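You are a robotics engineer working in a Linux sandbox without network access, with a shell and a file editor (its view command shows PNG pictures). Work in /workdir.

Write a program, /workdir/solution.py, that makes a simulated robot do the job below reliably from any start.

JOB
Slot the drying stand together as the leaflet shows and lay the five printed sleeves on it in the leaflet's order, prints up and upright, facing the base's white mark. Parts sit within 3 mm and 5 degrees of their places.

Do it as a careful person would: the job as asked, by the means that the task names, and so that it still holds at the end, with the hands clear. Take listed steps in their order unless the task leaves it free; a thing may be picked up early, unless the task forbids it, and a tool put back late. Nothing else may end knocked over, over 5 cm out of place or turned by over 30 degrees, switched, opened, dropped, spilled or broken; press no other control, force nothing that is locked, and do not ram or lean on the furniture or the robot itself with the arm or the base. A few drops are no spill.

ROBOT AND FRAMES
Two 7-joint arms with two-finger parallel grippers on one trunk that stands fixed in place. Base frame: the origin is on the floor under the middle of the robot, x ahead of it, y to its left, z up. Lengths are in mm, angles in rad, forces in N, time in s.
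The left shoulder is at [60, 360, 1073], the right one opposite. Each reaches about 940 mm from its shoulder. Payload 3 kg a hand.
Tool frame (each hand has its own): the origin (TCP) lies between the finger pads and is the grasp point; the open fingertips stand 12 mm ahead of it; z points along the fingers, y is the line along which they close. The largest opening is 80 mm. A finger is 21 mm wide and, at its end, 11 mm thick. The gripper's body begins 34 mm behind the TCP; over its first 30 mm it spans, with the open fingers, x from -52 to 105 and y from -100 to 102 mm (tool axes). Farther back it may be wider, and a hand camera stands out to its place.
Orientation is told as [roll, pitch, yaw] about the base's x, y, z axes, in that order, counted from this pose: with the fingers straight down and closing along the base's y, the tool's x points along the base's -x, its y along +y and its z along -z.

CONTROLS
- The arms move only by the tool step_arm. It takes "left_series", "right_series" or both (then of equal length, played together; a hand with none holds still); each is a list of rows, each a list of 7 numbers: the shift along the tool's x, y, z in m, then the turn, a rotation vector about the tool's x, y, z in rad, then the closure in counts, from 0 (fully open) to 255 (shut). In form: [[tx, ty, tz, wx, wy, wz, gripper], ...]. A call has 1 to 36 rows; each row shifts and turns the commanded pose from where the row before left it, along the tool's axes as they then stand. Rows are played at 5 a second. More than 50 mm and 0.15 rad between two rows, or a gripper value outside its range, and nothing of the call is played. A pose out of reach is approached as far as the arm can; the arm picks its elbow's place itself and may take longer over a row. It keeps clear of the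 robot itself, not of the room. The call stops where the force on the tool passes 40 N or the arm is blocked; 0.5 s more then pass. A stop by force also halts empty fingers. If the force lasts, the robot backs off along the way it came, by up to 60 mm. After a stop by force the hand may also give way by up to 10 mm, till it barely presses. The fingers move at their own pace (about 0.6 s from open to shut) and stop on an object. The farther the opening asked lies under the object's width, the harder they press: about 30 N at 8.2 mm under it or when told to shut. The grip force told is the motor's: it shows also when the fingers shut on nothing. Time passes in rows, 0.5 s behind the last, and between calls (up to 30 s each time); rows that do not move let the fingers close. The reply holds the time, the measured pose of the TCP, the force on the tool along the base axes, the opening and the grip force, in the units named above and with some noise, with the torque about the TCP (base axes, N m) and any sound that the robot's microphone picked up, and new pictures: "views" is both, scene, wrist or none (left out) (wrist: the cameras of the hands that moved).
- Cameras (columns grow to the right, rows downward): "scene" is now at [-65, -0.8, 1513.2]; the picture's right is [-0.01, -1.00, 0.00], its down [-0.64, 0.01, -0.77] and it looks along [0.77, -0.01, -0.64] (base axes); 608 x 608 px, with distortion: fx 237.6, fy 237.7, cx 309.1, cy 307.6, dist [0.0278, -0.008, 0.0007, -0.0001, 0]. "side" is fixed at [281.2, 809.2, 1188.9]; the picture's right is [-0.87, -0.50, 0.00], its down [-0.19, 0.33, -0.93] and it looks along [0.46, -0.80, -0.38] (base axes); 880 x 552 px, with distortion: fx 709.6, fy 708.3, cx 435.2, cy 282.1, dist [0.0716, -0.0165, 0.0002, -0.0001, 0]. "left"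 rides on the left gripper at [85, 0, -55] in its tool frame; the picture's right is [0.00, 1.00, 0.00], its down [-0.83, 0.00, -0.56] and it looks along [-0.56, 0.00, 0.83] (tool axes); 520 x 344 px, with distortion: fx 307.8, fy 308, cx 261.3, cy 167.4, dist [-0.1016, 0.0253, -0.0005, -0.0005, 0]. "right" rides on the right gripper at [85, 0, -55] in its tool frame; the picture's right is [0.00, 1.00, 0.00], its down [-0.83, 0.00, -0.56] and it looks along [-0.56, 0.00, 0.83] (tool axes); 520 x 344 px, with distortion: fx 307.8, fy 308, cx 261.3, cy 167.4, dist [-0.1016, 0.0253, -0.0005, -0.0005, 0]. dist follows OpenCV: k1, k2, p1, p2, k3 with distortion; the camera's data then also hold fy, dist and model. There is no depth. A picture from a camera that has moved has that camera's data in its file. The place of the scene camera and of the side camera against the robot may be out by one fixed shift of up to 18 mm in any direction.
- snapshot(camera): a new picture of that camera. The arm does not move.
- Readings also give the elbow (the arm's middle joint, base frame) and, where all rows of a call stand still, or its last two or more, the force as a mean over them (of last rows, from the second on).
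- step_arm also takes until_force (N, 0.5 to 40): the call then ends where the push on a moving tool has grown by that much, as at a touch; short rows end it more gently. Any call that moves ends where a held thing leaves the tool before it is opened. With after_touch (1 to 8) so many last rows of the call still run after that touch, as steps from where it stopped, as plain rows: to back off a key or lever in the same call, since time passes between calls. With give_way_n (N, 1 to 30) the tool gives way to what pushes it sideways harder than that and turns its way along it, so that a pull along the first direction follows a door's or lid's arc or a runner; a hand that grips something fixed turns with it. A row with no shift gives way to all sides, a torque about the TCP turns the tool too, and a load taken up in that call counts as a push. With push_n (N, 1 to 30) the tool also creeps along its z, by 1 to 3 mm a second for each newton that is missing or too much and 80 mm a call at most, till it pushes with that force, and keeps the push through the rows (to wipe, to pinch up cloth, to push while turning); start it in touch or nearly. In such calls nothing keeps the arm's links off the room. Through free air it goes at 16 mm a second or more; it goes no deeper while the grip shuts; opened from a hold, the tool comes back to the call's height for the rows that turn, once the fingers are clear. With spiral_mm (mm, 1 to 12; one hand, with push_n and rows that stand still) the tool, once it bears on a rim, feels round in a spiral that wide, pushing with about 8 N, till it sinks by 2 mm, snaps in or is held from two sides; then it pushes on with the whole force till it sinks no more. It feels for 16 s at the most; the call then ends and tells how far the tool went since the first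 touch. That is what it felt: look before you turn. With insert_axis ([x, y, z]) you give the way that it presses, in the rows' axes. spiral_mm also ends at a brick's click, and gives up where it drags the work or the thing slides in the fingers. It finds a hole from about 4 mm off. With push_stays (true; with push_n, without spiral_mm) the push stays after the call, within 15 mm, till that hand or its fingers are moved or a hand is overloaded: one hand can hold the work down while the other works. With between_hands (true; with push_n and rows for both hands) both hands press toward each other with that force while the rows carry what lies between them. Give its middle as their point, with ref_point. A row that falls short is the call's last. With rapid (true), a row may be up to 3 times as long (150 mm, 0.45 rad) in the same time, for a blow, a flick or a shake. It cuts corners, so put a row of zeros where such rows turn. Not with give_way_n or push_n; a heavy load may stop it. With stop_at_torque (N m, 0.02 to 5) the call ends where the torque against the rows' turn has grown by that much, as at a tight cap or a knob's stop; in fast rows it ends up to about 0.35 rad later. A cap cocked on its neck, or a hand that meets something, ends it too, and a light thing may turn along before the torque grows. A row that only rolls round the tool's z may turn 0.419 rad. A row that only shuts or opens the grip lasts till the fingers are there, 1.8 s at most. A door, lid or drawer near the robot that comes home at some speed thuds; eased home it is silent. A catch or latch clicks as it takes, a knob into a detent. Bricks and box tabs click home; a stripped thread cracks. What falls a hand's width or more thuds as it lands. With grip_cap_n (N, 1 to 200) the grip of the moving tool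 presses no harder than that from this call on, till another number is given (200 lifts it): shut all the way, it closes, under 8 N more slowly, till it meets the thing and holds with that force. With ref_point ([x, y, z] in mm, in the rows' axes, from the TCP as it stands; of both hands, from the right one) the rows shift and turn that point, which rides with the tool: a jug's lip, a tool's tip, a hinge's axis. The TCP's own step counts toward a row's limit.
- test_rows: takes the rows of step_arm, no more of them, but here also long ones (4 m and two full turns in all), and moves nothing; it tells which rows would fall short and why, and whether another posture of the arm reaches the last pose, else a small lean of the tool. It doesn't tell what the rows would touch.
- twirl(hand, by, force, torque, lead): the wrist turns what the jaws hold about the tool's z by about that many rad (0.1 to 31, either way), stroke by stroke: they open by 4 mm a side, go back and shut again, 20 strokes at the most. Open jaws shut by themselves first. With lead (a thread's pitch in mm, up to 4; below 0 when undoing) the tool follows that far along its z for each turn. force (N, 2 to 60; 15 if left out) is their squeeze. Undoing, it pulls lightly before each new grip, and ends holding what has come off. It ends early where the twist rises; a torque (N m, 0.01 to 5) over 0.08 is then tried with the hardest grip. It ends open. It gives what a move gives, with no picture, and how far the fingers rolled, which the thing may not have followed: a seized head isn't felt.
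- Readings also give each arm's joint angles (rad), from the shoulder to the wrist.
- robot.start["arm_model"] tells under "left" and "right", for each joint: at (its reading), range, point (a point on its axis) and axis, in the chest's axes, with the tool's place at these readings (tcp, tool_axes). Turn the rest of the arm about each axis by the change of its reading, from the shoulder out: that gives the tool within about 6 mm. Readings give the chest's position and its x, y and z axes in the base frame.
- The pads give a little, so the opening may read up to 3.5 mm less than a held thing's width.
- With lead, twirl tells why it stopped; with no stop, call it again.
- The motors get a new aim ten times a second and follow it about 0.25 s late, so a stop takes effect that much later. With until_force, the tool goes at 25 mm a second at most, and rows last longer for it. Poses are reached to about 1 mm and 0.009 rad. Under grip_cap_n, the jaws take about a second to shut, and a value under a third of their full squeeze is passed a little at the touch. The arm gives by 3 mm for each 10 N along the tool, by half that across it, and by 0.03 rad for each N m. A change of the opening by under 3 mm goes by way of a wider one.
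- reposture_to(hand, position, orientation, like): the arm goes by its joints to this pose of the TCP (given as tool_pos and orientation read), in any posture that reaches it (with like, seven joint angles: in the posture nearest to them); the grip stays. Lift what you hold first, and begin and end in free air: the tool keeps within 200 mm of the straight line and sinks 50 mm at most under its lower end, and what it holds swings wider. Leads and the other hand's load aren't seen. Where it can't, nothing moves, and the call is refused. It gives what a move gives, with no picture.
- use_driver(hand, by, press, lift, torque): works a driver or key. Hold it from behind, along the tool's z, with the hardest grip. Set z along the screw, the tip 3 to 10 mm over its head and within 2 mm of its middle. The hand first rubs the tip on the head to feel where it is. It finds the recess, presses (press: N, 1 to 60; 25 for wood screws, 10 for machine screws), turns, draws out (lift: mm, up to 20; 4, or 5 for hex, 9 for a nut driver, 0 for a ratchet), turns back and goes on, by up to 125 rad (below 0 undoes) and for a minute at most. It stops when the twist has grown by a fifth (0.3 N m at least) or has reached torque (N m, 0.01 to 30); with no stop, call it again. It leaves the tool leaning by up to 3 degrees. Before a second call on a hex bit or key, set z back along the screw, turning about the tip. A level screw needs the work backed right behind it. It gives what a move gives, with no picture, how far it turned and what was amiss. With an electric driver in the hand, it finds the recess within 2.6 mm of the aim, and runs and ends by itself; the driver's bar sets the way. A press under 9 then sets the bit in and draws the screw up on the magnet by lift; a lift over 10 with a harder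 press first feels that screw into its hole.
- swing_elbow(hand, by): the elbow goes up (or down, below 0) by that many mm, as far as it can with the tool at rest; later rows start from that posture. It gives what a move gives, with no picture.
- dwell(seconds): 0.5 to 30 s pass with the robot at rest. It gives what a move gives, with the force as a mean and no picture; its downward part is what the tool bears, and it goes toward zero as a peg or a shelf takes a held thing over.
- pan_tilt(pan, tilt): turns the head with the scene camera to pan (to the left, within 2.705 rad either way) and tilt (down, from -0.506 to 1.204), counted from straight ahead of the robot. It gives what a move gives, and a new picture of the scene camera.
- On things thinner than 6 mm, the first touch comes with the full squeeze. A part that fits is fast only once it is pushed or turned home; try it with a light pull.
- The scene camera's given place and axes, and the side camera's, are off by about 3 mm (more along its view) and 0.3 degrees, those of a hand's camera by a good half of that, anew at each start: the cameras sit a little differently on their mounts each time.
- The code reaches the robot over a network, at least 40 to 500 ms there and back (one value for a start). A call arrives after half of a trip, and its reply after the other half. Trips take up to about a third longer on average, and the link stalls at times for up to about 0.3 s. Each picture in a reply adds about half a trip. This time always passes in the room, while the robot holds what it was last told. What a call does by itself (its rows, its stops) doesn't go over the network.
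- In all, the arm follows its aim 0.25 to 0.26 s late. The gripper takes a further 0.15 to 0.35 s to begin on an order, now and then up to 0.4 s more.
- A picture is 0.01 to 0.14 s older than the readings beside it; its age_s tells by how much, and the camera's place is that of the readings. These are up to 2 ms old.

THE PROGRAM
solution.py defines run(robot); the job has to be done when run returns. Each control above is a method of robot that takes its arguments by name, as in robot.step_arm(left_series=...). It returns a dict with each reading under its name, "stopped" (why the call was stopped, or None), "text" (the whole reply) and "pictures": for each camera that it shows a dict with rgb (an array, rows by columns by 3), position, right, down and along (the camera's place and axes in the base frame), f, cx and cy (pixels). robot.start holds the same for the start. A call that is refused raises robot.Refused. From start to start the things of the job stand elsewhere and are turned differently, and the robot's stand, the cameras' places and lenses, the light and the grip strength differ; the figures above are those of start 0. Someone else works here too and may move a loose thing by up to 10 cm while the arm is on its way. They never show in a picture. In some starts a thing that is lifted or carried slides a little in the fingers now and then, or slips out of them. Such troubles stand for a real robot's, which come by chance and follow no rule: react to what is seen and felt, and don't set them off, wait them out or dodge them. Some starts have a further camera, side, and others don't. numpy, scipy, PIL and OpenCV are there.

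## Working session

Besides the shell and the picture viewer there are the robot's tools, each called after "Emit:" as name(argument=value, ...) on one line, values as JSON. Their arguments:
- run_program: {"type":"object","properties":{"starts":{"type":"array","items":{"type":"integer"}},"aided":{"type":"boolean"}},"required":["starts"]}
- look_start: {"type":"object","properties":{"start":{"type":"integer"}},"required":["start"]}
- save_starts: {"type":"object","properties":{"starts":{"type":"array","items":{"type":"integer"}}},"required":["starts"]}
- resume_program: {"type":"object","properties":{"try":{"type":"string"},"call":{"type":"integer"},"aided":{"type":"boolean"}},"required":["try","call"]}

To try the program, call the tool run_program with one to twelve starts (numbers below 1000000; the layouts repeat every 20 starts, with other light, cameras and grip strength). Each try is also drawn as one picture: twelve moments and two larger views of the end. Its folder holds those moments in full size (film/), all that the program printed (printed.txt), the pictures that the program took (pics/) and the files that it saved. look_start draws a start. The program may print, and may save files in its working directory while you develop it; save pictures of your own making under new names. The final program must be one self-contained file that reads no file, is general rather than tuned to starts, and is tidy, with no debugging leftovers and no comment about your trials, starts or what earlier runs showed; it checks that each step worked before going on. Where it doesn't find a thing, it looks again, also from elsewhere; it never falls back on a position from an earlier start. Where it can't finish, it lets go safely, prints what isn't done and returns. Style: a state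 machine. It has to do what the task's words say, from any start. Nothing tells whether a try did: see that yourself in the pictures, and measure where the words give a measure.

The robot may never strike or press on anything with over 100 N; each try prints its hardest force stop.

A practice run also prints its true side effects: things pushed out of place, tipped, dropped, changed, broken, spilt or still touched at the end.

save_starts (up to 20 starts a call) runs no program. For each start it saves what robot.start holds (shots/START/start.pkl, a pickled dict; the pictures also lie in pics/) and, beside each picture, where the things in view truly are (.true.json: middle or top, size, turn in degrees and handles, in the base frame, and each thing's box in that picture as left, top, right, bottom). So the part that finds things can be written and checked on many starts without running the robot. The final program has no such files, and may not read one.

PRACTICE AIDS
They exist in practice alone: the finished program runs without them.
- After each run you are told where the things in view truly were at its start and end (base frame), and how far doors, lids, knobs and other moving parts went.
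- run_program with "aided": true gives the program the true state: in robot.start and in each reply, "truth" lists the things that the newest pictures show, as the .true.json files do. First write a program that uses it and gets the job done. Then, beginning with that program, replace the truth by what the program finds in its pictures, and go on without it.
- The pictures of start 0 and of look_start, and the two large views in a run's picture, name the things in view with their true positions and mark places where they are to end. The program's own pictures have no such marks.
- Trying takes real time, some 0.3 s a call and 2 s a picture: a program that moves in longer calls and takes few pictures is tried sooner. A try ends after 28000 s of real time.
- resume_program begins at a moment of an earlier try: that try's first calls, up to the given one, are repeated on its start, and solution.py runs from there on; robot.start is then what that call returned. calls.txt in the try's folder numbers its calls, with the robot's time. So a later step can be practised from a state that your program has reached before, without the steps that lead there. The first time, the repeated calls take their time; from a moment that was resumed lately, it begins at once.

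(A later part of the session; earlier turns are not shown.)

```bash
cd /workdir && ls -la . src dev && wc -l src/*.py && cat dev/build.py && cat src/z_debug.py
```

```text
.:
total 140
drwxr-xr-x  8 agent agent   4096 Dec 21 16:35 .
drwxr-xr-x 22 root  root    4096 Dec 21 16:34 ..
drwxr-xr-x  2 agent agent   4096 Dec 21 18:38 dev
drwxr-xr-x  2 agent agent   4096 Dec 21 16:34 pics
drwxr-xr-x 90 agent agent   4096 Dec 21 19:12 runs
drwxr-xr-x 22 agent agent   4096 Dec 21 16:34 shots
-rw-r--r--  1 agent agent 109665 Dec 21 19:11 solution.py
drwxr-xr-x  2 agent agent   4096 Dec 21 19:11 src
drwxr-xr-x  3 agent agent   4096 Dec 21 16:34 start0

dev:
total 13260
drwxr-xr-x 2 agent agent    4096 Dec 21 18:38 .
drwxr-xr-x 8 agent agent    4096 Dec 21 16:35 ..
-rw-r--r-- 1 agent agent     366 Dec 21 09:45 build.py
-rw-r--r-- 1 agent agent    1604 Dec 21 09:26 cam.py
-rw-r--r-- 1 agent agent    3925 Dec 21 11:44 dv.py
-rw-r--r-- 1 agent agent     407 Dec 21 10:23 ed.py
-rw-r--r-- 1 agent agent     206 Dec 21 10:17 exp.py
-rw-r--r-- 1 agent agent    1751 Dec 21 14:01 feas.py
-rw-r--r-- 1 agent agent  945879 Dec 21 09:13 leaf.png
-rw-r--r-- 1 agent agent     574 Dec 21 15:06 lg.py
-rw-r--r-- 1 agent agent    2661 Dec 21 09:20 lib0.py
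-rw-r--r-- 1 agent agent 1318231 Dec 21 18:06 m.png
-rw-r--r-- 1 agent agent 1375689 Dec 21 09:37 m2.png
-rw-r--r-- 1 agent agent     592 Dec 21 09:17 mont.py
-rw-r--r-- 1 agent agent    1149 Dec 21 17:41 ok.py
-rw-r--r-- 1 agent agent     949 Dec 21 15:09 pl.py
-rw-r--r-- 1 agent agent 2378363 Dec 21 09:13 scenes0.png
-rw-r--r-- 1 agent agent 2366044 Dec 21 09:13 scenes1.png
-rw-r--r-- 1 agent agent 2567032 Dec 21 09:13 sides0.png
-rw-r--r-- 1 agent agent 2543443 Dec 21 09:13 sides1.png
-rw-r--r-- 1 agent agent     355 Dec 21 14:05 sk.py
-rw-r--r-- 1 agent agent     222 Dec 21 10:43 st.py
-rw-r--r-- 1 agent agent     391 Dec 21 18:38 t_seek.py
-rw-r--r-- 1 agent agent     790 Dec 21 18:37 t_watch.py
-rw-r--r-- 1 agent agent     508 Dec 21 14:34 x1.py
-rw-r--r-- 1 agent agent    1334 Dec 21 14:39 x2.py

src:
total 136
drwxr-xr-x 2 agent agent  4096 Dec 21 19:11 .
drwxr-xr-x 8 agent agent  4096 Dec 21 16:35 ..
-rw-r--r-- 1 agent agent   646 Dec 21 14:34 a_head.py
-rw-r--r-- 1 agent agent  1259 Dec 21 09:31 b_geometry.py
-rw-r--r-- 1 agent agent  9059 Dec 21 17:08 c_shapes.py
-rw-r--r-- 1 agent agent 18694 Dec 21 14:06 d_vision.py
-rw-r--r-- 1 agent agent 14316 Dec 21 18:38 e_hand.py
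-rw-r--r-- 1 agent agent 21025 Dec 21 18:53 f_bench.py
-rw-r--r-- 1 agent agent 18976 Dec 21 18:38 g_plan.py
-rw-r--r-- 1 agent agent 17867 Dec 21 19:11 h_job.py
-rw-r--r-- 1 agent agent  7823 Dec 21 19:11 z_debug.py
    18 src/a_head.py
    54 src/b_geometry.py
   184 src/c_shapes.py
   324 src/d_vision.py
   288 src/e_hand.py
   391 src/f_bench.py
   324 src/g_plan.py
   361 src/h_job.py
   104 src/z_debug.py
  2048 total
import glob,sys
final=len(sys.argv)>1 and sys.argv[1]=='final'
s=''.join(open(f).read() for f in sorted(glob.glob('/workdir/src/[a-%s]_*.py'%('y' if final else 'z'))))
if final: s=''.join(l for l in s.splitlines(True) if not l.rstrip().endswith('# dbg'))
compile(s,'solution.py','exec'); open('/workdir/solution.py','w').write(s); print(len(s.splitlines()),'lines')


class Debug:
    def __init__(s): s.f = None; s.n = 0; s.last = {}; s.job = None; s.calls = 0
    def begin(s, robot):
        import time
        s.f = open('log.txt', 'w', buffering=1); s.robot = robot; s.t0 = time.time(); s.last = robot.start
        np.set_printoptions(suppress=True, linewidth=250, precision=3, legacy='1.25')
        for name in ('step_arm', 'snapshot', 'test_rows', 'pan_tilt', 'dwell', 'reposture_to', 'swing_elbow'):
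            def wrapped(f=getattr(robot, name), name=name, **k):
                if name == 'step_arm': s.sabotage(k)
                r = f(**k); s.calls += 1
                for h in ('left', 'right'):
                    if h + '_elbow' in r and abs(r[h + '_elbow'][1]) > s.wide + 10: s.wide = abs(r[h + '_elbow'][1]); s.say('  ELBOW', h, r[h + '_elbow'])
                if 'truth' in r and r['truth']: s.note(r['truth'])
                if name == 'step_arm': s.last = r
                if name == 'test_rows' and 'every row' not in r['text']: s.say('test_rows', r['text'][:200])
                return r
            setattr(robot, name, wrapped)
    BACK = (1, 4, 6, 9); backed = []; true = []; seen = {}; wide = 400; fresh = False; rng = None; DROP = 0.5; MOVE = 0.0; moved = None; dropped = None
    def sabotage(s, k):
        if not s.DROP or s.now is not State.CARRY or not s.fresh: return
        if s.rng is None: s.rng = np.random.default_rng(int(abs(s.robot.start['left_tool_pos'][0] * 10 + s.robot.start['right_force'][0] * 1000))); s.dropped = set(); s.first = s.rng.integers(0, 4)
        hand = s.job.route.hand; rows = k.get(hand.name + '_series'); n = len(s.job.bench.fixed)
        if not rows or len(rows) < 5: return
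        s.fresh = False
        if n < s.first or n in s.dropped or (s.dropped and s.rng.random() > s.DROP): return
        s.dropped.add(n); at = int(s.rng.integers(0, min(len(rows) - 2, 4 if s.rng.random() < 0.75 else 99))); s.say('INJECT', s.job.part.name, at, len(rows))
        rows += [[0.] * 6 + rows[0][6:] for _ in range(6)]
        for row in rows[at:at + 3]: row[6] = max(int((80 - hand.opening - 5) * 255 / 80), 0)
        del rows[at + 7:]
    def mover(s, job, state):
        if s.moved is None: s.mrng = np.random.default_rng(int(abs(s.robot.start['left_tool_pos'][0] * 10 + s.robot.start['right_force'][0] * 1000))); s.moved = set()
        b = job.bench; n = len(b.fixed); r = s.mrng
        if (n, state) in s.moved: return
        s.moved.add((n, state))
        if r.random() > s.MOVE * (1 if state is State.PICK else 0.3): return
        a = r.uniform(0, 7); d = r.uniform(15, 100); c = job.part.middle if state is State.PICK else b.base.middle
        M = shift(d * np.cos(a), d * np.sin(a)) @ shift(*c) @ turn('z', r.uniform(-0.3, 0.3)) @ shift(*-c)
        if state is State.CARRY: kind = 'stand'; b.move_stand(M @ b.base.pose)
        else:
            kind = r.choice(['one', 'all'])
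            for p in b.loose:
                if p is job.part or (kind == 'all' and (p.shape is SLEEVE) == (job.part.shape is SLEEVE)): p.pose = M @ p.pose
        s.say('MOVER', kind, job.part.name, round(d), round(np.degrees(a)), round(np.degrees(heading(M))))
    def dump(s, tag, views, part=None, spot=None):
        if not s.f: return
        import pickle
        b = s.job.bench; P = lambda bodies: [(x.name, x.pose) for x in bodies]
        pics = [({k: v for k, v in w.picture.items() if k != 'rgb'}, cv2.imencode('.png', np.uint8(w.picture['rgb']))[1], [h.mount for h in b.hands].index(w.mount), P(w.blockers)) for w in views]
        pickle.dump(dict(pics=pics, readings={k: v for k, v in b.hands[0].readings.items() if k != 'pictures'}, base=b.base.pose, leaflet=b.leaflet.pose, fixed=P(b.fixed), loose=P(b.loose),
                         hands=[(h.mount.bias, h.mount.seat, h.hold, h.span, h.width, h.load is not None) for h in b.hands], part=part and (part.name, part.pose), spot=spot, truth=s.true), open(f'd{s.calls:04d}_{tag}.pkl', 'wb'))
    def note(s, truth):
        s.true = truth
        for t in truth:
            old = s.seen.setdefault(t['name'], [])
            if old and s.calls > 40 and min(np.linalg.norm(np.array(t['centre']) - c) for c in old) > 2.5: s.say('  NEW', s.calls, t['name'], t['centre'], t.get('yaw'), t.get('tilt'))
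            old.append(np.array(t['centre']))
    def say(s, *a):
        if s.f: print('  ', *a, file=s.f)
        else: print('  ', *a)
    def ps(s, P): return f"({P[0,3]:.1f},{P[1,3]:.1f},{P[2,3]:.1f}|{np.degrees(heading(P)):.1f},{np.degrees(np.arccos(np.clip(P[2,2],-1,1))):.1f})"
    def tw(s, P): t = to_twist(P); return f"[{t[0]:.2f} {t[1]:.2f} {t[2]:.2f}|{np.degrees(t[3]):.2f} {np.degrees(t[4]):.2f} {np.degrees(t[5]):.2f}]"
    def state(s, job, state):
        import time
        s.job = job; s.now = state
        if state is State.CARRY: s.fresh = True
        if s.BACK and state is State.ALIGN and job.route.place and len(job.bench.fixed) in s.BACK and len(job.bench.fixed) not in s.backed:
            s.backed.append(len(job.bench.fixed)); job.route = job.route._replace(grip=job.route.grip._replace(held=job.route.grip.held @ turn('y', 0.3))); s.say('FORCED BACK')
        if s.MOVE and state in (State.PICK, State.CARRY): s.mover(job, state)
        print(f"{state.name} {job.step[0].name if job.step else ''} call={s.calls} t={s.last['t']} wall={time.time()-s.t0:.0f}", file=s.f)
    def played(s, hand, poses, options, reply):
        T = hand.tool; e = T[:3, 3] - poses[-1][:3, 3]; r = np.degrees(Rotation.from_matrix(T[:3, :3] @ poses[-1][:3, :3].T).as_rotvec())
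        s.say(f"  #{s.calls} {hand.name} n={len(poses)-1} to {poses[-1][:3,3].round(1)} err {e.round(1)} {r.round(2)} F{reply[hand.name+'_force']} open {hand.opening} g{reply[hand.name+'_gripper_force']}", options or '', reply['stopped'] or '', reply['text'][:330].split('\n')[0] if 'push_n' in options else '', reply.get('sound') or '')
    verbose = False
    def edge(s, edge, scores, poses):
        if s.verbose and len(scores): s.say('edge', edge.round().tolist(), len(scores), round(scores.max(), 2), s.ps(poses[scores.argmax()]))
    def truth(s, tag, body):
        c = body.middle
        near = sorted(s.true, key=lambda t: np.linalg.norm(np.array(t['centre']) - c))[:1]
        for t in near: s.say('truth', tag, t['name'], t['centre'], t['yaw'], t.get('tilt'), 'mine', c.round(1), s.ps(body.pose))
    def save(s, tag, im):
        s.n += 1
        cv2.imwrite(f'd{s.calls:04d}_{tag}.jpg', im[..., ::-1], [cv2.IMWRITE_JPEG_QUALITY, 88])
    def page(s, page, score, order):
        s.say('page', score, order); s.save('page', cv2.resize(page.clip(0, 255).astype(np.uint8), None, fx=3, fy=3))
    def show(s, tag, views, bodies, others=()):
        ims = []; scale = 1.5
        for view in views:
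            im = cv2.resize((255 * (view.rgb / 255) ** 0.8).astype(np.uint8), None, fx=scale, fy=scale, interpolation=cv2.INTER_CUBIC)
            for b in bodies:
                idx, tr = visible_edges(view, b, [o for o in list(bodies) + list(others) if o.shape is not b.shape or apart(o.pose, b.pose)[0] > 8])
                if not len(idx): continue
                px, n = edge_pixels(view, b, idx); off, st = nearest_edges(view, px, n, 2)
                for p, o, q, t in zip(px, off, st, tr):
                    c = (0, 255, 0) if abs(o) < 0.9 and q > view.faint else (255, 0, 0) if q > view.faint else (0, 80, 255)
                    cv2.circle(im, tuple(int(v) for v in np.round(((p + .5) * scale - .5) * 8)), 9 if t > .5 else 4, c, -1, cv2.LINE_AA, 3)
            ims.append(im[::-1, ::-1] if view.size[0] == 520 else im)
        if ims:
            if len(ims) > 2: ims += [ims[0] * 0] * (len(ims) % 2); s.save(tag, np.vstack([np.hstack(ims[i:i + 2]) for i in range(0, len(ims), 2)]))
            else: s.save(tag, np.hstack(ims))


debug = Debug()
```

```bash
cd /workdir && cat src/a_head.py src/b_geometry.py src/c_shapes.py
```

```text
"""Builds the drying stand and lays the printed sleeves on it.

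Every part has a small solid model.  Its pose comes from fitting the model's edges to the
pictures of the two hand cameras, which are first calibrated on the stand's base.  A state
machine picks, carries, seats and checks one part after the other, in the leaflet's order.
Lengths are in mm, angles in rad, poses are 4 x 4 matrices in the robot's base frame.
"""
import contextlib
import functools
import itertools
from collections import namedtuple
from enum import Enum

import cv2
import numpy as np
from scipy.fft import fft2, ifft2
from scipy.spatial.transform import Rotation

# ---------------------------------------------------------------------------- poses

UP = np.array([0.0, 0.0, 1.0])


def pose(rotation=np.eye(3), position=(0, 0, 0)):
    matrix = np.eye(4)
    matrix[:3, :3] = rotation
    matrix[:3, 3] = position
    return matrix


def shift(x=0.0, y=0.0, z=0.0):
    return pose(position=(x, y, z))


def turn(axis, angle):
    return pose(Rotation.from_euler(axis, angle).as_matrix())


def inverse(matrix):
    return pose(matrix[:3, :3].T, -matrix[:3, :3].T @ matrix[:3, 3])


def apply(matrix, points):
    return np.asarray(points, float) @ matrix[:3, :3].T + matrix[:3, 3]


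def from_twist(twist):
    return pose(Rotation.from_rotvec(twist[3:]).as_matrix(), twist[:3])


def to_twist(matrix):
    return np.r_[matrix[:3, 3], Rotation.from_matrix(matrix[:3, :3]).as_rotvec()]


def apart(first, second):
    """Distance and angle between two poses."""
    twist = to_twist(inverse(first) @ second)
    return np.linalg.norm(twist[:3]), np.linalg.norm(twist[3:])


def heading(matrix):
    return np.arctan2(matrix[1, 0], matrix[0, 0])


def unit(vectors):
    return vectors / np.maximum(np.linalg.norm(vectors, axis=-1, keepdims=True), 1e-9)


def wrap(angle):
    return (angle + np.pi) % (2 * np.pi) - np.pi


# ---------------------------------------------------------------------------- solid models

class Shape:
    """A counter-clockwise outline in the x-z plane, drawn out along y, with lines printed on top."""

    CELL, BORDER = 0.5, 40.0

    def __init__(self, outline, width, prints=(), spacing=3.0):
        outline = np.array(outline, float)
        self.low = np.array([outline[:, 0].min(), -width / 2, outline[:, 1].min()])
        self.high = np.array([outline[:, 0].max(), width / 2, outline[:, 1].max()])
        self.middle, self.radius = (self.low + self.high) / 2, np.linalg.norm(self.high - self.low) / 2
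        self._sample_edges(outline, width, prints, spacing)
        self._map_distances(outline)

    def _sample_edges(self, outline, width, prints, spacing):
        """Points on all edges, each with its two faces' normals and the spans of those faces."""
        corners = np.insert(outline, 1, 0.0, axis=1)
        runs = np.roll(corners, -1, axis=0) - corners
        normals = unit(np.cross(runs, [0.0, 1.0, 0.0])) * -1
        across = np.array([0.0, 1.0, 0.0])
        depth = min(20.0, self.high[2] - self.low[2])
        edges = []
        for i, (corner, run, normal) in enumerate(zip(corners, runs, normals)):
            for side in (-across, across):
                edges.append((corner + side * width / 2, run, normal, side, -side * width, -normal * depth))
            edges.append((corner - across * width / 2, across * width, normal, normals[i - 1], run, -runs[i - 1]))
        for line in prints:
            line = np.insert(np.array(line, float), 2, self.high[2], axis=1)
            for start, run in zip(line[:-1], np.diff(line, axis=0)):
                span = 20 * unit(np.cross(run, UP))
                edges.append((start, run, UP, UP, span, -span))
        rows = []
        for index, (start, run, *faces) in enumerate(edges):
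            count = int(np.linalg.norm(run) / spacing + 0.3)
            rows += [np.r_[index, start + run * (k + 0.5) / count, unit(run), np.ravel(faces)] for k in range(count)]
        rows = np.array(rows)
        self.edge = rows[:, 0].astype(int)
        self.points, self.tangents = rows[:, 1:4], rows[:, 4:7]
        self.normals, self.spans = rows[:, 7:13].reshape(-1, 2, 3), rows[:, 13:19].reshape(-1, 2, 3)

    def section(self, x, breadth):
        """The bottom and the top of the outline over a stretch along it."""
        first, last = np.round((x + np.array([-breadth, breadth]) / 2 - self.origin[0]) / self.CELL).astype(int)
        return self.origin[1] + self.CELL * np.flatnonzero(self.distances[:, first:last].min(axis=1) <= 0)[[0, -1]]

    def _map_distances(self, outline):
        self.origin = self.low[::2] - self.BORDER
        size = ((self.high[::2] + self.BORDER - self.origin) / self.CELL).astype(int) + 1
        inside = np.zeros(size[::-1], np.uint8)
        cv2.fillPoly(inside, [np.round((outline - self.origin) / self.CELL).astype(np.int32)], 1)
        outer, inner = (cv2.distanceTransform(mask, cv2.DIST_L2, 5) for mask in (1 - inside, inside))
        self.distances = (outer - np.maximum(inner - 1, 0)) * self.CELL

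    def distance(self, points):
        """Signed distance of points in the shape's frame from its surface."""
        cell = np.round((points[..., ::2] - self.origin) / self.CELL).astype(int)
        rows, columns = self.distances.shape
        mapped = np.clip(cell, 0, (columns - 1, rows - 1))
        flat = self.distances[mapped[..., 1], mapped[..., 0]] + self.CELL * np.abs(cell - mapped).max(axis=-1)
        side = np.abs(points[..., 1]) - self.high[1]
        return np.where((flat > 0) & (side > 0), np.hypot(flat, side), np.maximum(flat, side))

    def hides(self, eye, points, margin):
        """Which lines of sight from the eye to the points pass the shape nearer than the margin."""
        runs = eye - points
        runs = np.where(np.abs(runs) < 1e-6, 1e-6, runs)
        first, second = (self.low - margin - points) / runs, (self.high + margin - points) / runs
        enter = np.maximum(np.minimum(first, second).max(axis=1), 0.0)
        leave = np.minimum(np.maximum(first, second).min(axis=1), 1.0)
        hidden = enter < leave
        if hidden.any():
            along = enter[hidden, None] + (leave - enter)[hidden, None] * np.linspace(0.02, 0.98, 20)
            probes = points[hidden, None] + along[..., None] * runs[hidden, None]
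            hidden[hidden] = self.distance(probes).min(axis=1) < margin
        return hidden


def box(length, width, bottom, top, **options):
    half = length / 2
    return Shape([(-half, bottom), (half, bottom), (half, top), (-half, top)], width, **options)


def rectangle(x, y, length, width):
    corners = ((-1, -1), (1, -1), (1, 1), (-1, 1), (-1, -1))
    return [(x + i * length / 2, y + j * width / 2) for i, j in corners]


def circle(x, y, radius):
    return [(x + radius * np.cos(a), y + radius * np.sin(a)) for a in np.linspace(0, 2 * np.pi, 25)]


def notches(places, level, depth):
    """Outline points of chamfered notches, cut upward (depth > 0) or downward from an edge."""
    way = np.sign(depth)
    profile = ((-7.1, 0), (-5.1, 2 * way), (-5.1, depth), (5.1, depth), (5.1, 2 * way), (7.1, 0))
    return [(x + way * along, level + up) for x in places for along, up in profile]


SLAT_THICKNESS = 9.0
SLOTS = (100.0, 0.0, -100.0)
TAB_DEPTH = 11.5
VALLEYS = 84.7 - 50.0 * np.arange(5)
VALLEY_HEIGHT = 33.5
SLOPE = np.radians(30)
BASE_HEIGHT = 27.0
MARK = (0.0, -125.0, 90.0, 14.0)

BASE = box(296, 270, -BASE_HEIGHT, 0, prints=[rectangle(0, y, 121.0, 10.0) for y in SLOTS] + [rectangle(*MARK)])
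BEARER = Shape([(-148, TAB_DEPTH), (-60, TAB_DEPTH), (-60, 1.5), (-58.5, 0), (58.5, 0), (60, 1.5), (60, TAB_DEPTH),
                (148, TAB_DEPTH), (148, 47.5), *notches((133, 70, -70, -133), 47.5, -16), (-148, 47.5)], SLAT_THICKNESS)
RAIL = Shape([(-135, 0), *notches(SLOTS[::-1], 0, 12), (135, 0), (135, 55.5), (122.8, 55.5),
              *[point for x in VALLEYS[:-1] for point in ((x, VALLEY_HEIGHT), (x - 12.5, VALLEY_HEIGHT + 21.65))],
              (VALLEYS[-1], VALLEY_HEIGHT), (-121.8, 44.7), (-135, 44.7)], SLAT_THICKNESS)
GUARD = Shape([(-135, 0), *notches(SLOTS[::-1], 0, 12), (135, 0), (135, 48), (127, 56), (-127, 56), (-135, 48)],
              SLAT_THICKNESS)
SLEEVE = box(250, 44, 0, 3, prints=[[(-84, y), (100, y)] for y in (-17.8, 17.8)]
             + [[(x, -9), (x, 9)] for x in (-92.2, 108.0)] + [circle(x, 0, 14) for x in (-71, 87)])
PANEL = (125.0, -101.0, 78.0, 68.0)
LEAFLET = box(420, 297, -3, 0, prints=[rectangle(*PANEL)], spacing=8)
LEAFLET_LEAN = np.radians(62)


class Body:
    """A shape at a pose."""

    def __init__(self, name, shape, place):
        self.name, self.shape, self.pose = name, shape, place

    @property
    def middle(self):
        return apply(self.pose, self.shape.middle)

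    @property
    def points(self):
        return apply(self.pose, self.shape.points)

    def at(self, place):
        return Body(self.name, self.shape, place)

    def distance(self, points):
        return self.shape.distance(apply(inverse(self.pose), points))

    def hides(self, eye, points, margin):
        back = inverse(self.pose)
        return self.shape.hides(apply(back, eye), apply(back, points), margin)


class Cluster:
    """The shape of bodies that move as one, in the frame of the first."""

    def __init__(self, bodies):
        self.members = [body.at(inverse(bodies[0].pose) @ body.pose) for body in bodies]
        self.points = np.vstack([member.points for member in self.members])
        self.tangents, self.normals, self.spans = (
            np.concatenate([getattr(member.shape, name) @ member.pose[:3, :3].T for member in self.members])
            for name in ("tangents", "normals", "spans"))

    def hides(self, eye, points, margin):
        return np.any([member.hides(eye, points, margin) for member in self.members], axis=0)


FINGER = Shape([(0, 12), (0, -36), (32, -36), (32, -32), (11, 12)], 21)
BUMP = Shape([(0, 16), (0, 11), (11, 11), (11, 16)], 21)
PALM = Shape([(-24, -34), (-32, -64), (-32, -104), (32, -104), (32, -64), (24, -34)], 204, spacing=8)
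WRIST = box(100, 100, -290, -104, spacing=8)
HAND_BOX = box(26, 30, -80, -34, spacing=8)
HAND_CAMERA = box(36, 30, -84, -46, spacing=8)


def gripper(tool, opening):
    """The solids of a hand at a tool pose; the hand's own camera comes last."""
    fingers = [Body("finger", FINGER, tool @ turn("z", side * np.pi / 2) @ shift(opening / 2)) for side in (-1, 1)]
    return fingers + [Body("palm", PALM, tool), Body("wrist", WRIST, tool), Body("box", HAND_BOX, tool @ shift(-40)),
                      Body("camera", HAND_CAMERA, tool @ shift(88))]


def gap(bodies, others):
    """The least distance between two groups of bodies."""
    pairs = [(a, b) for a in bodies for b in others
             if a.distance(b.middle) < b.shape.radius + 30 and b.distance(a.middle) < a.shape.radius + 30]
    return min([30.0] + [min(a.distance(b.points).min(), b.distance(a.points).min()) for a, b in pairs])
```

```bash
cd /workdir && cat src/d_vision.py
```

```text
# ---------------------------------------------------------------------------- pictures and model fitting

def sample(image, pixels):
    flat = pixels.reshape(-1, 2).astype(np.float32)
    padded = np.vstack([flat, np.zeros((-len(flat) % 1024, 2), np.float32)]).reshape(-1, 1024, 2)
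    values = cv2.remap(image, padded, None, cv2.INTER_LINEAR, borderMode=cv2.BORDER_REPLICATE)
    return values.reshape(padded.shape[0] * 1024, -1)[:len(flat)].reshape(*pixels.shape[:-1], -1)


class Mount:
    """A camera's two fixed errors: a bias of its told place in the base frame, and its seat on the mount."""

    PLAY = np.array([3.0, 3.0, 3.0, 0.006, 0.006, 0.006])

    def __init__(self):
        self.bias, self.seat = np.eye(4), np.eye(4)

    def place(self, told):
        return pose(self.bias[:3, :3].T @ told[:3, :3], told[:3, 3] - self.bias[:3, 3]) @ self.seat


class View:
    """A picture with its lens, its place and the robot's solids that stand in the way."""

    def __init__(self, picture, mount, blockers=(), shrink=1):
        self.picture, self.mount, self.blockers = picture, mount, list(blockers)
        axes = np.column_stack([picture["right"], picture["down"], picture["along"]])
        self.told = pose(Rotation.from_matrix(axes).as_matrix(), picture["position"])
        self.focal = np.array([picture["f"], picture.get("fy", picture["f"])]) / shrink
        self.centre = (np.array([picture["cx"], picture["cy"]]) + 0.5) / shrink - 0.5
        self.lens = np.array(picture.get("dist", np.zeros(5)), float)
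        self.rgb = cv2.resize(np.float32(picture["rgb"]), None, fx=1 / shrink, fy=1 / shrink, interpolation=cv2.INTER_AREA)
        self.size = np.array(self.rgb.shape[1::-1])
        self.blurred = functools.lru_cache(4)(functools.partial(cv2.GaussianBlur, self.rgb, (0, 0)))
        self.slopes = [cv2.Sobel(self.blurred(0.6), cv2.CV_32F, 1 - k, k, scale=1 / 8) for k in (0, 1)]
        self.faint = 0.8 + 2.0 * np.percentile(np.linalg.norm(self.slopes[0], axis=2), 30)

    @property
    def pose(self):
        return self.mount.place(self.told)

    def close_up(self):
        """The view with coarser pixels, which suit a thing right under the camera."""
        return View(self.picture, self.mount, self.blockers, shrink=3)

    def pixels(self, seen):
        """Pixels of points given in the camera's frame."""
        depth = np.maximum(seen[..., 2], 1.0)
        x, y = np.clip(seen[..., 0] / depth, -1.8, 1.8), np.clip(seen[..., 1] / depth, -1.8, 1.8)
        k1, k2, p1, p2, k3 = self.lens
        r2 = x * x + y * y
        radial = 1 + r2 * (k1 + r2 * (k2 + r2 * k3))
        bent = [x * radial + 2 * p1 * x * y + p2 * (r2 + 2 * x * x), y * radial + p1 * (r2 + 2 * y * y) + 2 * p2 * x * y]
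        return np.stack(bent, axis=-1) * self.focal + self.centre

    def project(self, points):
        return self.pixels(apply(inverse(self.pose), points))

    def shows(self, pixels, border=4):
        return np.all((pixels > border) & (pixels < self.size - 1 - border), axis=-1)

    def rays(self, pixels):
        matrix = np.array([[self.focal[0], 0, self.centre[0]], [0, self.focal[1], self.centre[1]], [0, 0, 1]])
        flat = cv2.undistortPoints(np.reshape(pixels, (-1, 1, 2)).astype(float), matrix, self.lens).reshape(-1, 2)
        return unit(np.c_[flat, np.ones(len(flat))] @ self.pose[:3, :3].T)

    def on_level(self, pixels, height):
        rays, eye = self.rays(pixels), self.pose[:3, 3]
        return eye + rays * ((height - eye[2]) / np.minimum(rays[:, 2], -1e-3))[:, None]

    def clear(self, points, others=()):
        """Which points lie in the picture with nothing known in front of them."""
        free = self.shows(self.project(points))
        for bodies, margin in ((others, 1.2), (self.blockers, 4.0)):
            for body in bodies:
                free[free] = ~body.hides(self.pose[:3, 3], points[free], margin)
        return free

    def contrast(self, pixels, normals):
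        """Strength of the picture's edges that run square to the normals."""
        along_x, along_y = (sample(slope, pixels) for slope in self.slopes)
        square = along_x * normals[..., :1] + along_y * normals[..., 1:]
        slanted = along_y * normals[..., :1] - along_x * normals[..., 1:]
        return np.maximum(np.linalg.norm(square, axis=-1) - 0.5 * np.linalg.norm(slanted, axis=-1), 0)


def visible_edges(view, body, others):
    """The indices of the body's edge points that the view shows, and how far to trust each."""
    shape = body.shape
    eye = apply(inverse(body.pose), view.pose[:3, 3])
    facing = np.einsum("nkj,nj->nk", shape.normals, eye - shape.points) > 0
    index = np.flatnonzero(facing.any(axis=1))
    index = index[view.clear(apply(body.pose, shape.points[index]), [b for b in others if b is not body])]
    index = index[~shape.hides(eye, shape.points[index] + 0.6 * shape.normals[index].sum(axis=1), 0.0)]
    pixels, normals = edge_pixels(view, body, index)
    far_sides = view.project(apply(body.pose, shape.points[index, None] + shape.spans[index]))
    breadth = np.abs(np.einsum("nkj,nj->nk", far_sides - pixels[:, None], normals))
    breadth = np.where(facing[index], breadth, 99.0).min(axis=1)
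    return index, np.clip((breadth - 1.5) / 3.0, 0.15, 1.0)


def edge_pixels(view, body, index):
    points = body.shape.points[index]
    pixels = view.project(apply(body.pose, points))
    along = unit(view.project(apply(body.pose, points + 0.2 * body.shape.tangents[index])) - pixels)
    return pixels, np.stack([-along[:, 1], along[:, 0]], axis=1)


def nearest_edges(view, pixels, normals, reach):
    """For each pixel: how far along its normal the best edge of the picture lies, and its strength."""
    steps = np.arange(-reach - 0.5, reach + 0.51, 0.5)
    line = pixels[:, None] + steps[:, None] * normals[:, None]
    along = np.stack([-normals[:, 1], normals[:, 0]], axis=1)[:, None]
    strength = np.mean([view.contrast(line + k * along, normals[:, None]) for k in (-1, 0, 1)], axis=0)
    before, here, after = strength[:, :-2], strength[:, 1:-1], strength[:, 2:]
    merit = np.sqrt(here) * ((here >= before) & (here > after)) * np.exp(-(steps[1:-1] / reach) ** 2)
    best = np.arange(len(pixels)), merit.argmax(axis=1)
    bend = np.minimum(before[best] - 2 * here[best] + after[best], -1e-6)
    offset = steps[1:-1][best[1]] + np.clip(0.25 * (before[best] - after[best]) / bend, -0.5, 0.5)
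    return offset, np.where(merit[best] > 0, here[best], 0.0)


def fit(views, freedoms, others=(), mounts=(), reaches=(4, 3, 2, 2)):
    """Moves bodies, and the seats of the given mounts, till the models' edges meet the pictures'.

    freedoms gives, for each body, how far it may be off along and about its own axes.
    """
    bodies = list(freedoms)
    scene = bodies + [body for body in others if body not in bodies]
    anchors = [body.pose.copy() for body in bodies] + [np.eye(4)] * len(mounts)
    spread = np.concatenate([*freedoms.values(), *[Mount.PLAY] * len(mounts)])
    stiffness = 1 / np.maximum(spread, 1e-5) ** 2
    for reach in reaches:
        matches = []
        for view, (slot, body) in itertools.product(views, enumerate(bodies)):
            index, trust = visible_edges(view, body, scene)
            if len(index):
                pixels, normals = edge_pixels(view, body, index)
                offset, strength = nearest_edges(view, pixels, normals, reach)
                trust = trust * np.clip((strength - view.faint) / (3 * view.faint), 0, 1)
                matches.append((view, slot, body.shape.points[index], pixels + offset[:, None] * normals, normals, trust))
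        for _ in range(3):
            places = [body.pose for body in bodies] + [mount.seat for mount in mounts]
            drift = np.concatenate([to_twist(inverse(a) @ b) for a, b in zip(anchors, places)])
            matrix, pull = np.diag(stiffness), -stiffness * drift
            for view, slot, points, found, normals, trust in matches:
                relative = inverse(view.pose) @ bodies[slot].pose
                seen = apply(relative, points)
                pixels = view.pixels(seen)
                miss = np.sum((found - pixels) * normals, axis=1)
                rate = np.stack([np.sum((view.pixels(seen + 0.01 * axis) - pixels) * normals, axis=1) / 0.01
                                 for axis in np.eye(3)], axis=1)
                local = rate @ relative[:3, :3]
                rows = np.zeros((len(points), len(spread)))
                rows[:, 6 * slot:6 * slot + 6] = np.c_[local, np.cross(points, local)]
                if view.mount in mounts:
                    column = 6 * (len(bodies) + mounts.index(view.mount))
                    rows[:, column:column + 6] = -np.c_[rate, np.cross(seen, rate)]
                weight = trust / (1 + (miss / (0.25 * reach)) ** 2) ** 2
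                matrix += rows.T @ (rows * weight[:, None])
                pull += rows.T @ (weight * miss)
            steps = np.linalg.solve(matrix, pull).reshape(-1, 6)
            for body, step in zip(bodies, steps):
                body.pose = body.pose @ from_twist(step)
            for mount, step in zip(mounts, steps[len(bodies):]):
                mount.seat = mount.seat @ from_twist(step)


def agreement(views, body, others=()):
    """The share of the body's visible edges that the pictures bear out, and how many points that rests on.

    The few edges across a part count as much as the many along it, for they alone fix its place lengthwise.
    """
    met, total = np.zeros(2), np.zeros(2)
    for view in views:
        index, trust = visible_edges(view, body, others)
        if len(index):
            offset, strength = nearest_edges(view, *edge_pixels(view, body, index), 2)
            across = (np.abs(body.shape.tangents[index, 0]) < 0.7).astype(int)
            met += np.bincount(across, trust * (np.abs(offset) < 0.9) * (strength > view.faint), 2)
            total += np.bincount(across, trust, 2)
    return np.mean((met + 6 * met.sum() / max(total.sum(), 1.0)) / (total + 6)), total.sum()


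def direction_field(view, frame, grid, level, cell):
    """The picture's edges as they would lie on a level of the frame: doubled angles of up to unit length."""
    points = apply(frame, np.dstack([grid, np.full(grid.shape[:2], level)]))
    pixels = view.project(points)
    middle = len(grid) // 2
    stride = np.linalg.norm(pixels[middle, middle] - pixels[middle - 1, middle - 1]) / np.sqrt(2)
    flat = sample(view.blurred(round(float(np.clip(0.5 * stride, 0.4, 4.0)), 1)), pixels)
    slope = cv2.Sobel(flat, cv2.CV_32F, 1, 0, scale=1 / 8) + 1j * cv2.Sobel(flat, cv2.CV_32F, 0, 1, scale=1 / 8)
    field = np.sum(slope * slope, axis=2)
    return field / (np.abs(field) + (2 * view.faint + 4) ** 2) * view.shows(pixels, 2)


def search(views, body, frame, reach, angles, cell, count=8):
    """The likeliest poses of a body that may have slid in the frame's x-y plane and turned about its z."""
    shape, rest = body.shape, inverse(frame) @ body.pose
    eyes = [apply(inverse(body.pose), view.pose[:3, 3]) for view in views]
    facing = np.mean([np.einsum("nkj,nj->nk", shape.normals, eye - shape.points) > 0 for eye in eyes], axis=0) > 0.4
    outward = (shape.normals @ rest[2, :3]) * np.sign(apply(inverse(frame), views[0].pose[:3, 3])[2]) > 0.3
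    tangents = shape.tangents @ rest[:3, :3].T
    used = (facing & outward).any(axis=1) & (np.abs(tangents[:, 2]) < 0.6)
    if not used.any():
        return []
    points, tangents = apply(rest, shape.points[used]), tangents[used]
    places, directions = points[:, 0] + 1j * points[:, 1], unit(tangents[:, :2]) @ [1j, -1]
    crossing = np.abs(shape.tangents[used, 0]) < 0.5
    weights = np.where(crossing, np.sqrt(np.clip(np.sum(~crossing) / max(np.sum(crossing), 1), 1, 9)), 1.0)
    levels = np.round(points[:, 2] / (3 * cell)).astype(int)

    size = cv2.getOptimalDFTSize(int(2 * (reach + np.abs(places).max()) / cell) + 2)
    steps = (np.arange(size) - size // 2) * cell
    grid = np.dstack(np.meshgrid(steps, steps))
    spectra = {level: fft2(sum(direction_field(view, frame, grid, points[levels == level, 2].mean(), cell)
                               for view in views).astype(np.complex64)) for level in set(levels)}
    best, best_angle = np.full((size, size), -np.inf, np.float32), np.zeros((size, size))
    for angle in angles:
        turned, total = places * np.exp(1j * angle) / cell, 0
        rows, columns = np.round(turned.imag).astype(int), np.round(turned.real).astype(int)
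        marks = weights * (directions * np.exp(1j * angle)) ** 2
        for level, spectrum in spectra.items():
            kernel, here = np.zeros((size, size), np.complex64), levels == level
            np.add.at(kernel, (rows[here], columns[here]), marks[here])
            total = total + spectrum * np.conj(fft2(kernel))
        score = ifft2(total).real
        best_angle[score > best] = angle
        best = np.maximum(best, score)
    best[np.linalg.norm(grid, axis=2) > reach] = -np.inf
    peaks = np.flatnonzero((best == cv2.dilate(best, np.ones((5, 5)))) & (best > 0))
    peaks = peaks[np.argsort(-best.flat[peaks])[:count]]
    return [(best.flat[i] / weights.sum() / len(views),
             frame @ shift(*grid.reshape(-1, 2)[i]) @ turn("z", best_angle.flat[i]) @ rest) for i in peaks]


class Strokes:
    """The straight edges in a picture that no known body accounts for."""

    def __init__(self, view, known):
        self.view, self.eye = view, view.pose[:3, 3]
        explained = np.zeros(view.rgb.shape[:2], np.float32)
        for body in known:
            for pixel in view.project(body.points[visible_edges(view, body, known)[0]]):
                cv2.circle(explained, np.round(pixel).astype(int), 2, 1, -1)
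        channels = [np.uint8(255 * (view.rgb[..., k] / 255) ** 0.6) for k in (0, 2)]
        found = [cv2.createLineSegmentDetector().detect(channel)[0] for channel in channels]
        ends = np.concatenate([lines for lines in found if lines is not None]).reshape(-1, 2, 2)
        ends = ends[sample(explained, np.linspace(ends[:, 0], ends[:, 1], 12)).mean(axis=(0, 2)) < 0.7]
        self.rays = view.rays(ends).reshape(-1, 2, 3)[np.linalg.norm(ends[:, 1] - ends[:, 0], axis=1) > 18]
        layers = np.ones((12, *explained.shape), np.uint8)
        for start, end in ends:
            direction = np.arctan2(*(end - start)[::-1]) * 12 / np.pi
            for layer in (np.floor(direction), np.ceil(direction)):
                cv2.line(layers[int(layer) % 12], np.round(start).astype(int), np.round(end).astype(int), 0)
        self.distances = np.array([cv2.distanceTransform(layer, cv2.DIST_L2, 3) for layer in layers])

    def support(self, points, tangents, tolerance):
        """How well strokes that run the same way meet points of edges in space, from 0 to 1."""
        pixels = self.view.project(points)
        along = self.view.project(points + tangents) - pixels
        layers = np.round(np.arctan2(along[..., 1], along[..., 0]) * 12 / np.pi).astype(int) % 12
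        cells = np.clip(np.round(pixels).astype(int), 0, self.view.size - 1)
        return np.exp(-(self.distances[layers, cells[..., 1], cells[..., 0]] / tolerance) ** 2) * self.view.shows(pixels)

    def on_line(self, ends):
        """Which strokes lie on a line in space."""
        return np.abs(self.rays @ unit(np.cross(*(ends - self.eye)))).max(axis=1) < 0.006


def straight_edges(sketches, wanted, count):
    """Edges in space that the strokes of several pictures agree on, as pairs of ends; wanted tells where they may be."""
    firsts, ends, sources = np.cumsum([0] + [len(sketch.rays) for sketch in sketches]), [], []
    for (i, one), (j, other) in itertools.permutations(enumerate(sketches), 2):
        planes = np.cross(other.rays[:, 0], other.rays[:, 1])
        depths = (planes @ (other.eye - one.eye))[:, None, None] / (np.einsum("pk,sek->pse", planes, one.rays) + 1e-12)
        ends.append((one.eye + depths[..., None] * one.rays).reshape(-1, 2, 3))
        sources.append(np.indices(depths.shape[:2]).reshape(2, -1).T + firsts[[j, i]])
    ends, sources = np.concatenate(ends), np.concatenate(sources)
    kept = wanted(ends).all(axis=1)
    ends, sources = ends[kept], sources[kept]
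    runs, points = ends[:, 1] - ends[:, 0], np.linspace(ends[:, 0], ends[:, 1], 12, axis=1)
    shares = np.sort([sketch.support(points, unit(runs)[:, None], 1.8).mean(axis=1) for sketch in sketches], axis=0)
    merits = shares[-3:].prod(axis=0) * (1 + shares[0]) * np.sqrt(np.minimum(np.linalg.norm(runs, axis=1), 120))
    edges = []
    while len(edges) < count and merits.max(initial=0) > 0:
        edges.append(ends[merits.argmax()])
        merits[np.concatenate([sketch.on_line(edges[-1]) for sketch in sketches])[sources].any(axis=1)] = 0
    return edges


def edge_frame(start, end):
    along = unit(end - start)
    across = unit(np.cross(UP + [1e-3, 0, 0], along))
    return pose(np.column_stack([along, across, np.cross(along, across)]), (start + end) / 2)


def poses_on_edge(shape, edge):
    """The poses that lay any long edge of a shape on an edge in space, rolled and slid in every way."""
    seen, places = np.linalg.norm(edge[1] - edge[0]), []
    for index in np.unique(shape.edge):
        start, end = shape.points[shape.edge == index][[0, -1]]
        length = np.linalg.norm(end - start)
        if length > max(30, seen - 20):
            slides = (max(length - seen, 0) / 2 + 7) // 5
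            places += [shift(5 * k) @ inverse(edge_frame(start, end)) for k in np.arange(-slides, slides + 1)]
    turns = [edge_frame(*ends) @ turn("x", roll) for ends in (edge, edge[::-1]) for roll in np.radians(range(0, 360, 8))]
    return (np.array(turns)[:, None] @ np.reshape(places, (-1, 4, 4))).reshape(-1, 4, 4)


def stroke_scores(sketches, shape, poses):
    """How well the strokes bear out a shape at each of many poses."""
    lengthwise = np.abs(shape.tangents[:, 0]) > 0.99
    index = np.concatenate([some[::max(len(some) // 36, 1)] for some in map(np.flatnonzero, (lengthwise, ~lengthwise))])
    turned = np.swapaxes(poses[:, :3, :3], 1, 2)
    points, tangents = shape.points[index] @ turned + poses[:, None, :3, 3], shape.tangents[index] @ turned
    levels = np.einsum("pkj,pj->pk", shape.normals[index], shape.points[index])
    met = total = 0
    for sketch in sketches:
        eyes = np.einsum("nij,nj->ni", turned, sketch.eye - poses[:, :3, 3])
        facing = (np.einsum("pkj,nj->npk", shape.normals[index], eyes) > levels).any(axis=2)
        met, total = met + np.sum(facing * sketch.support(points, tangents, 3.0), axis=1), total + facing.sum(axis=1)
    return met / (total + 20)
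```

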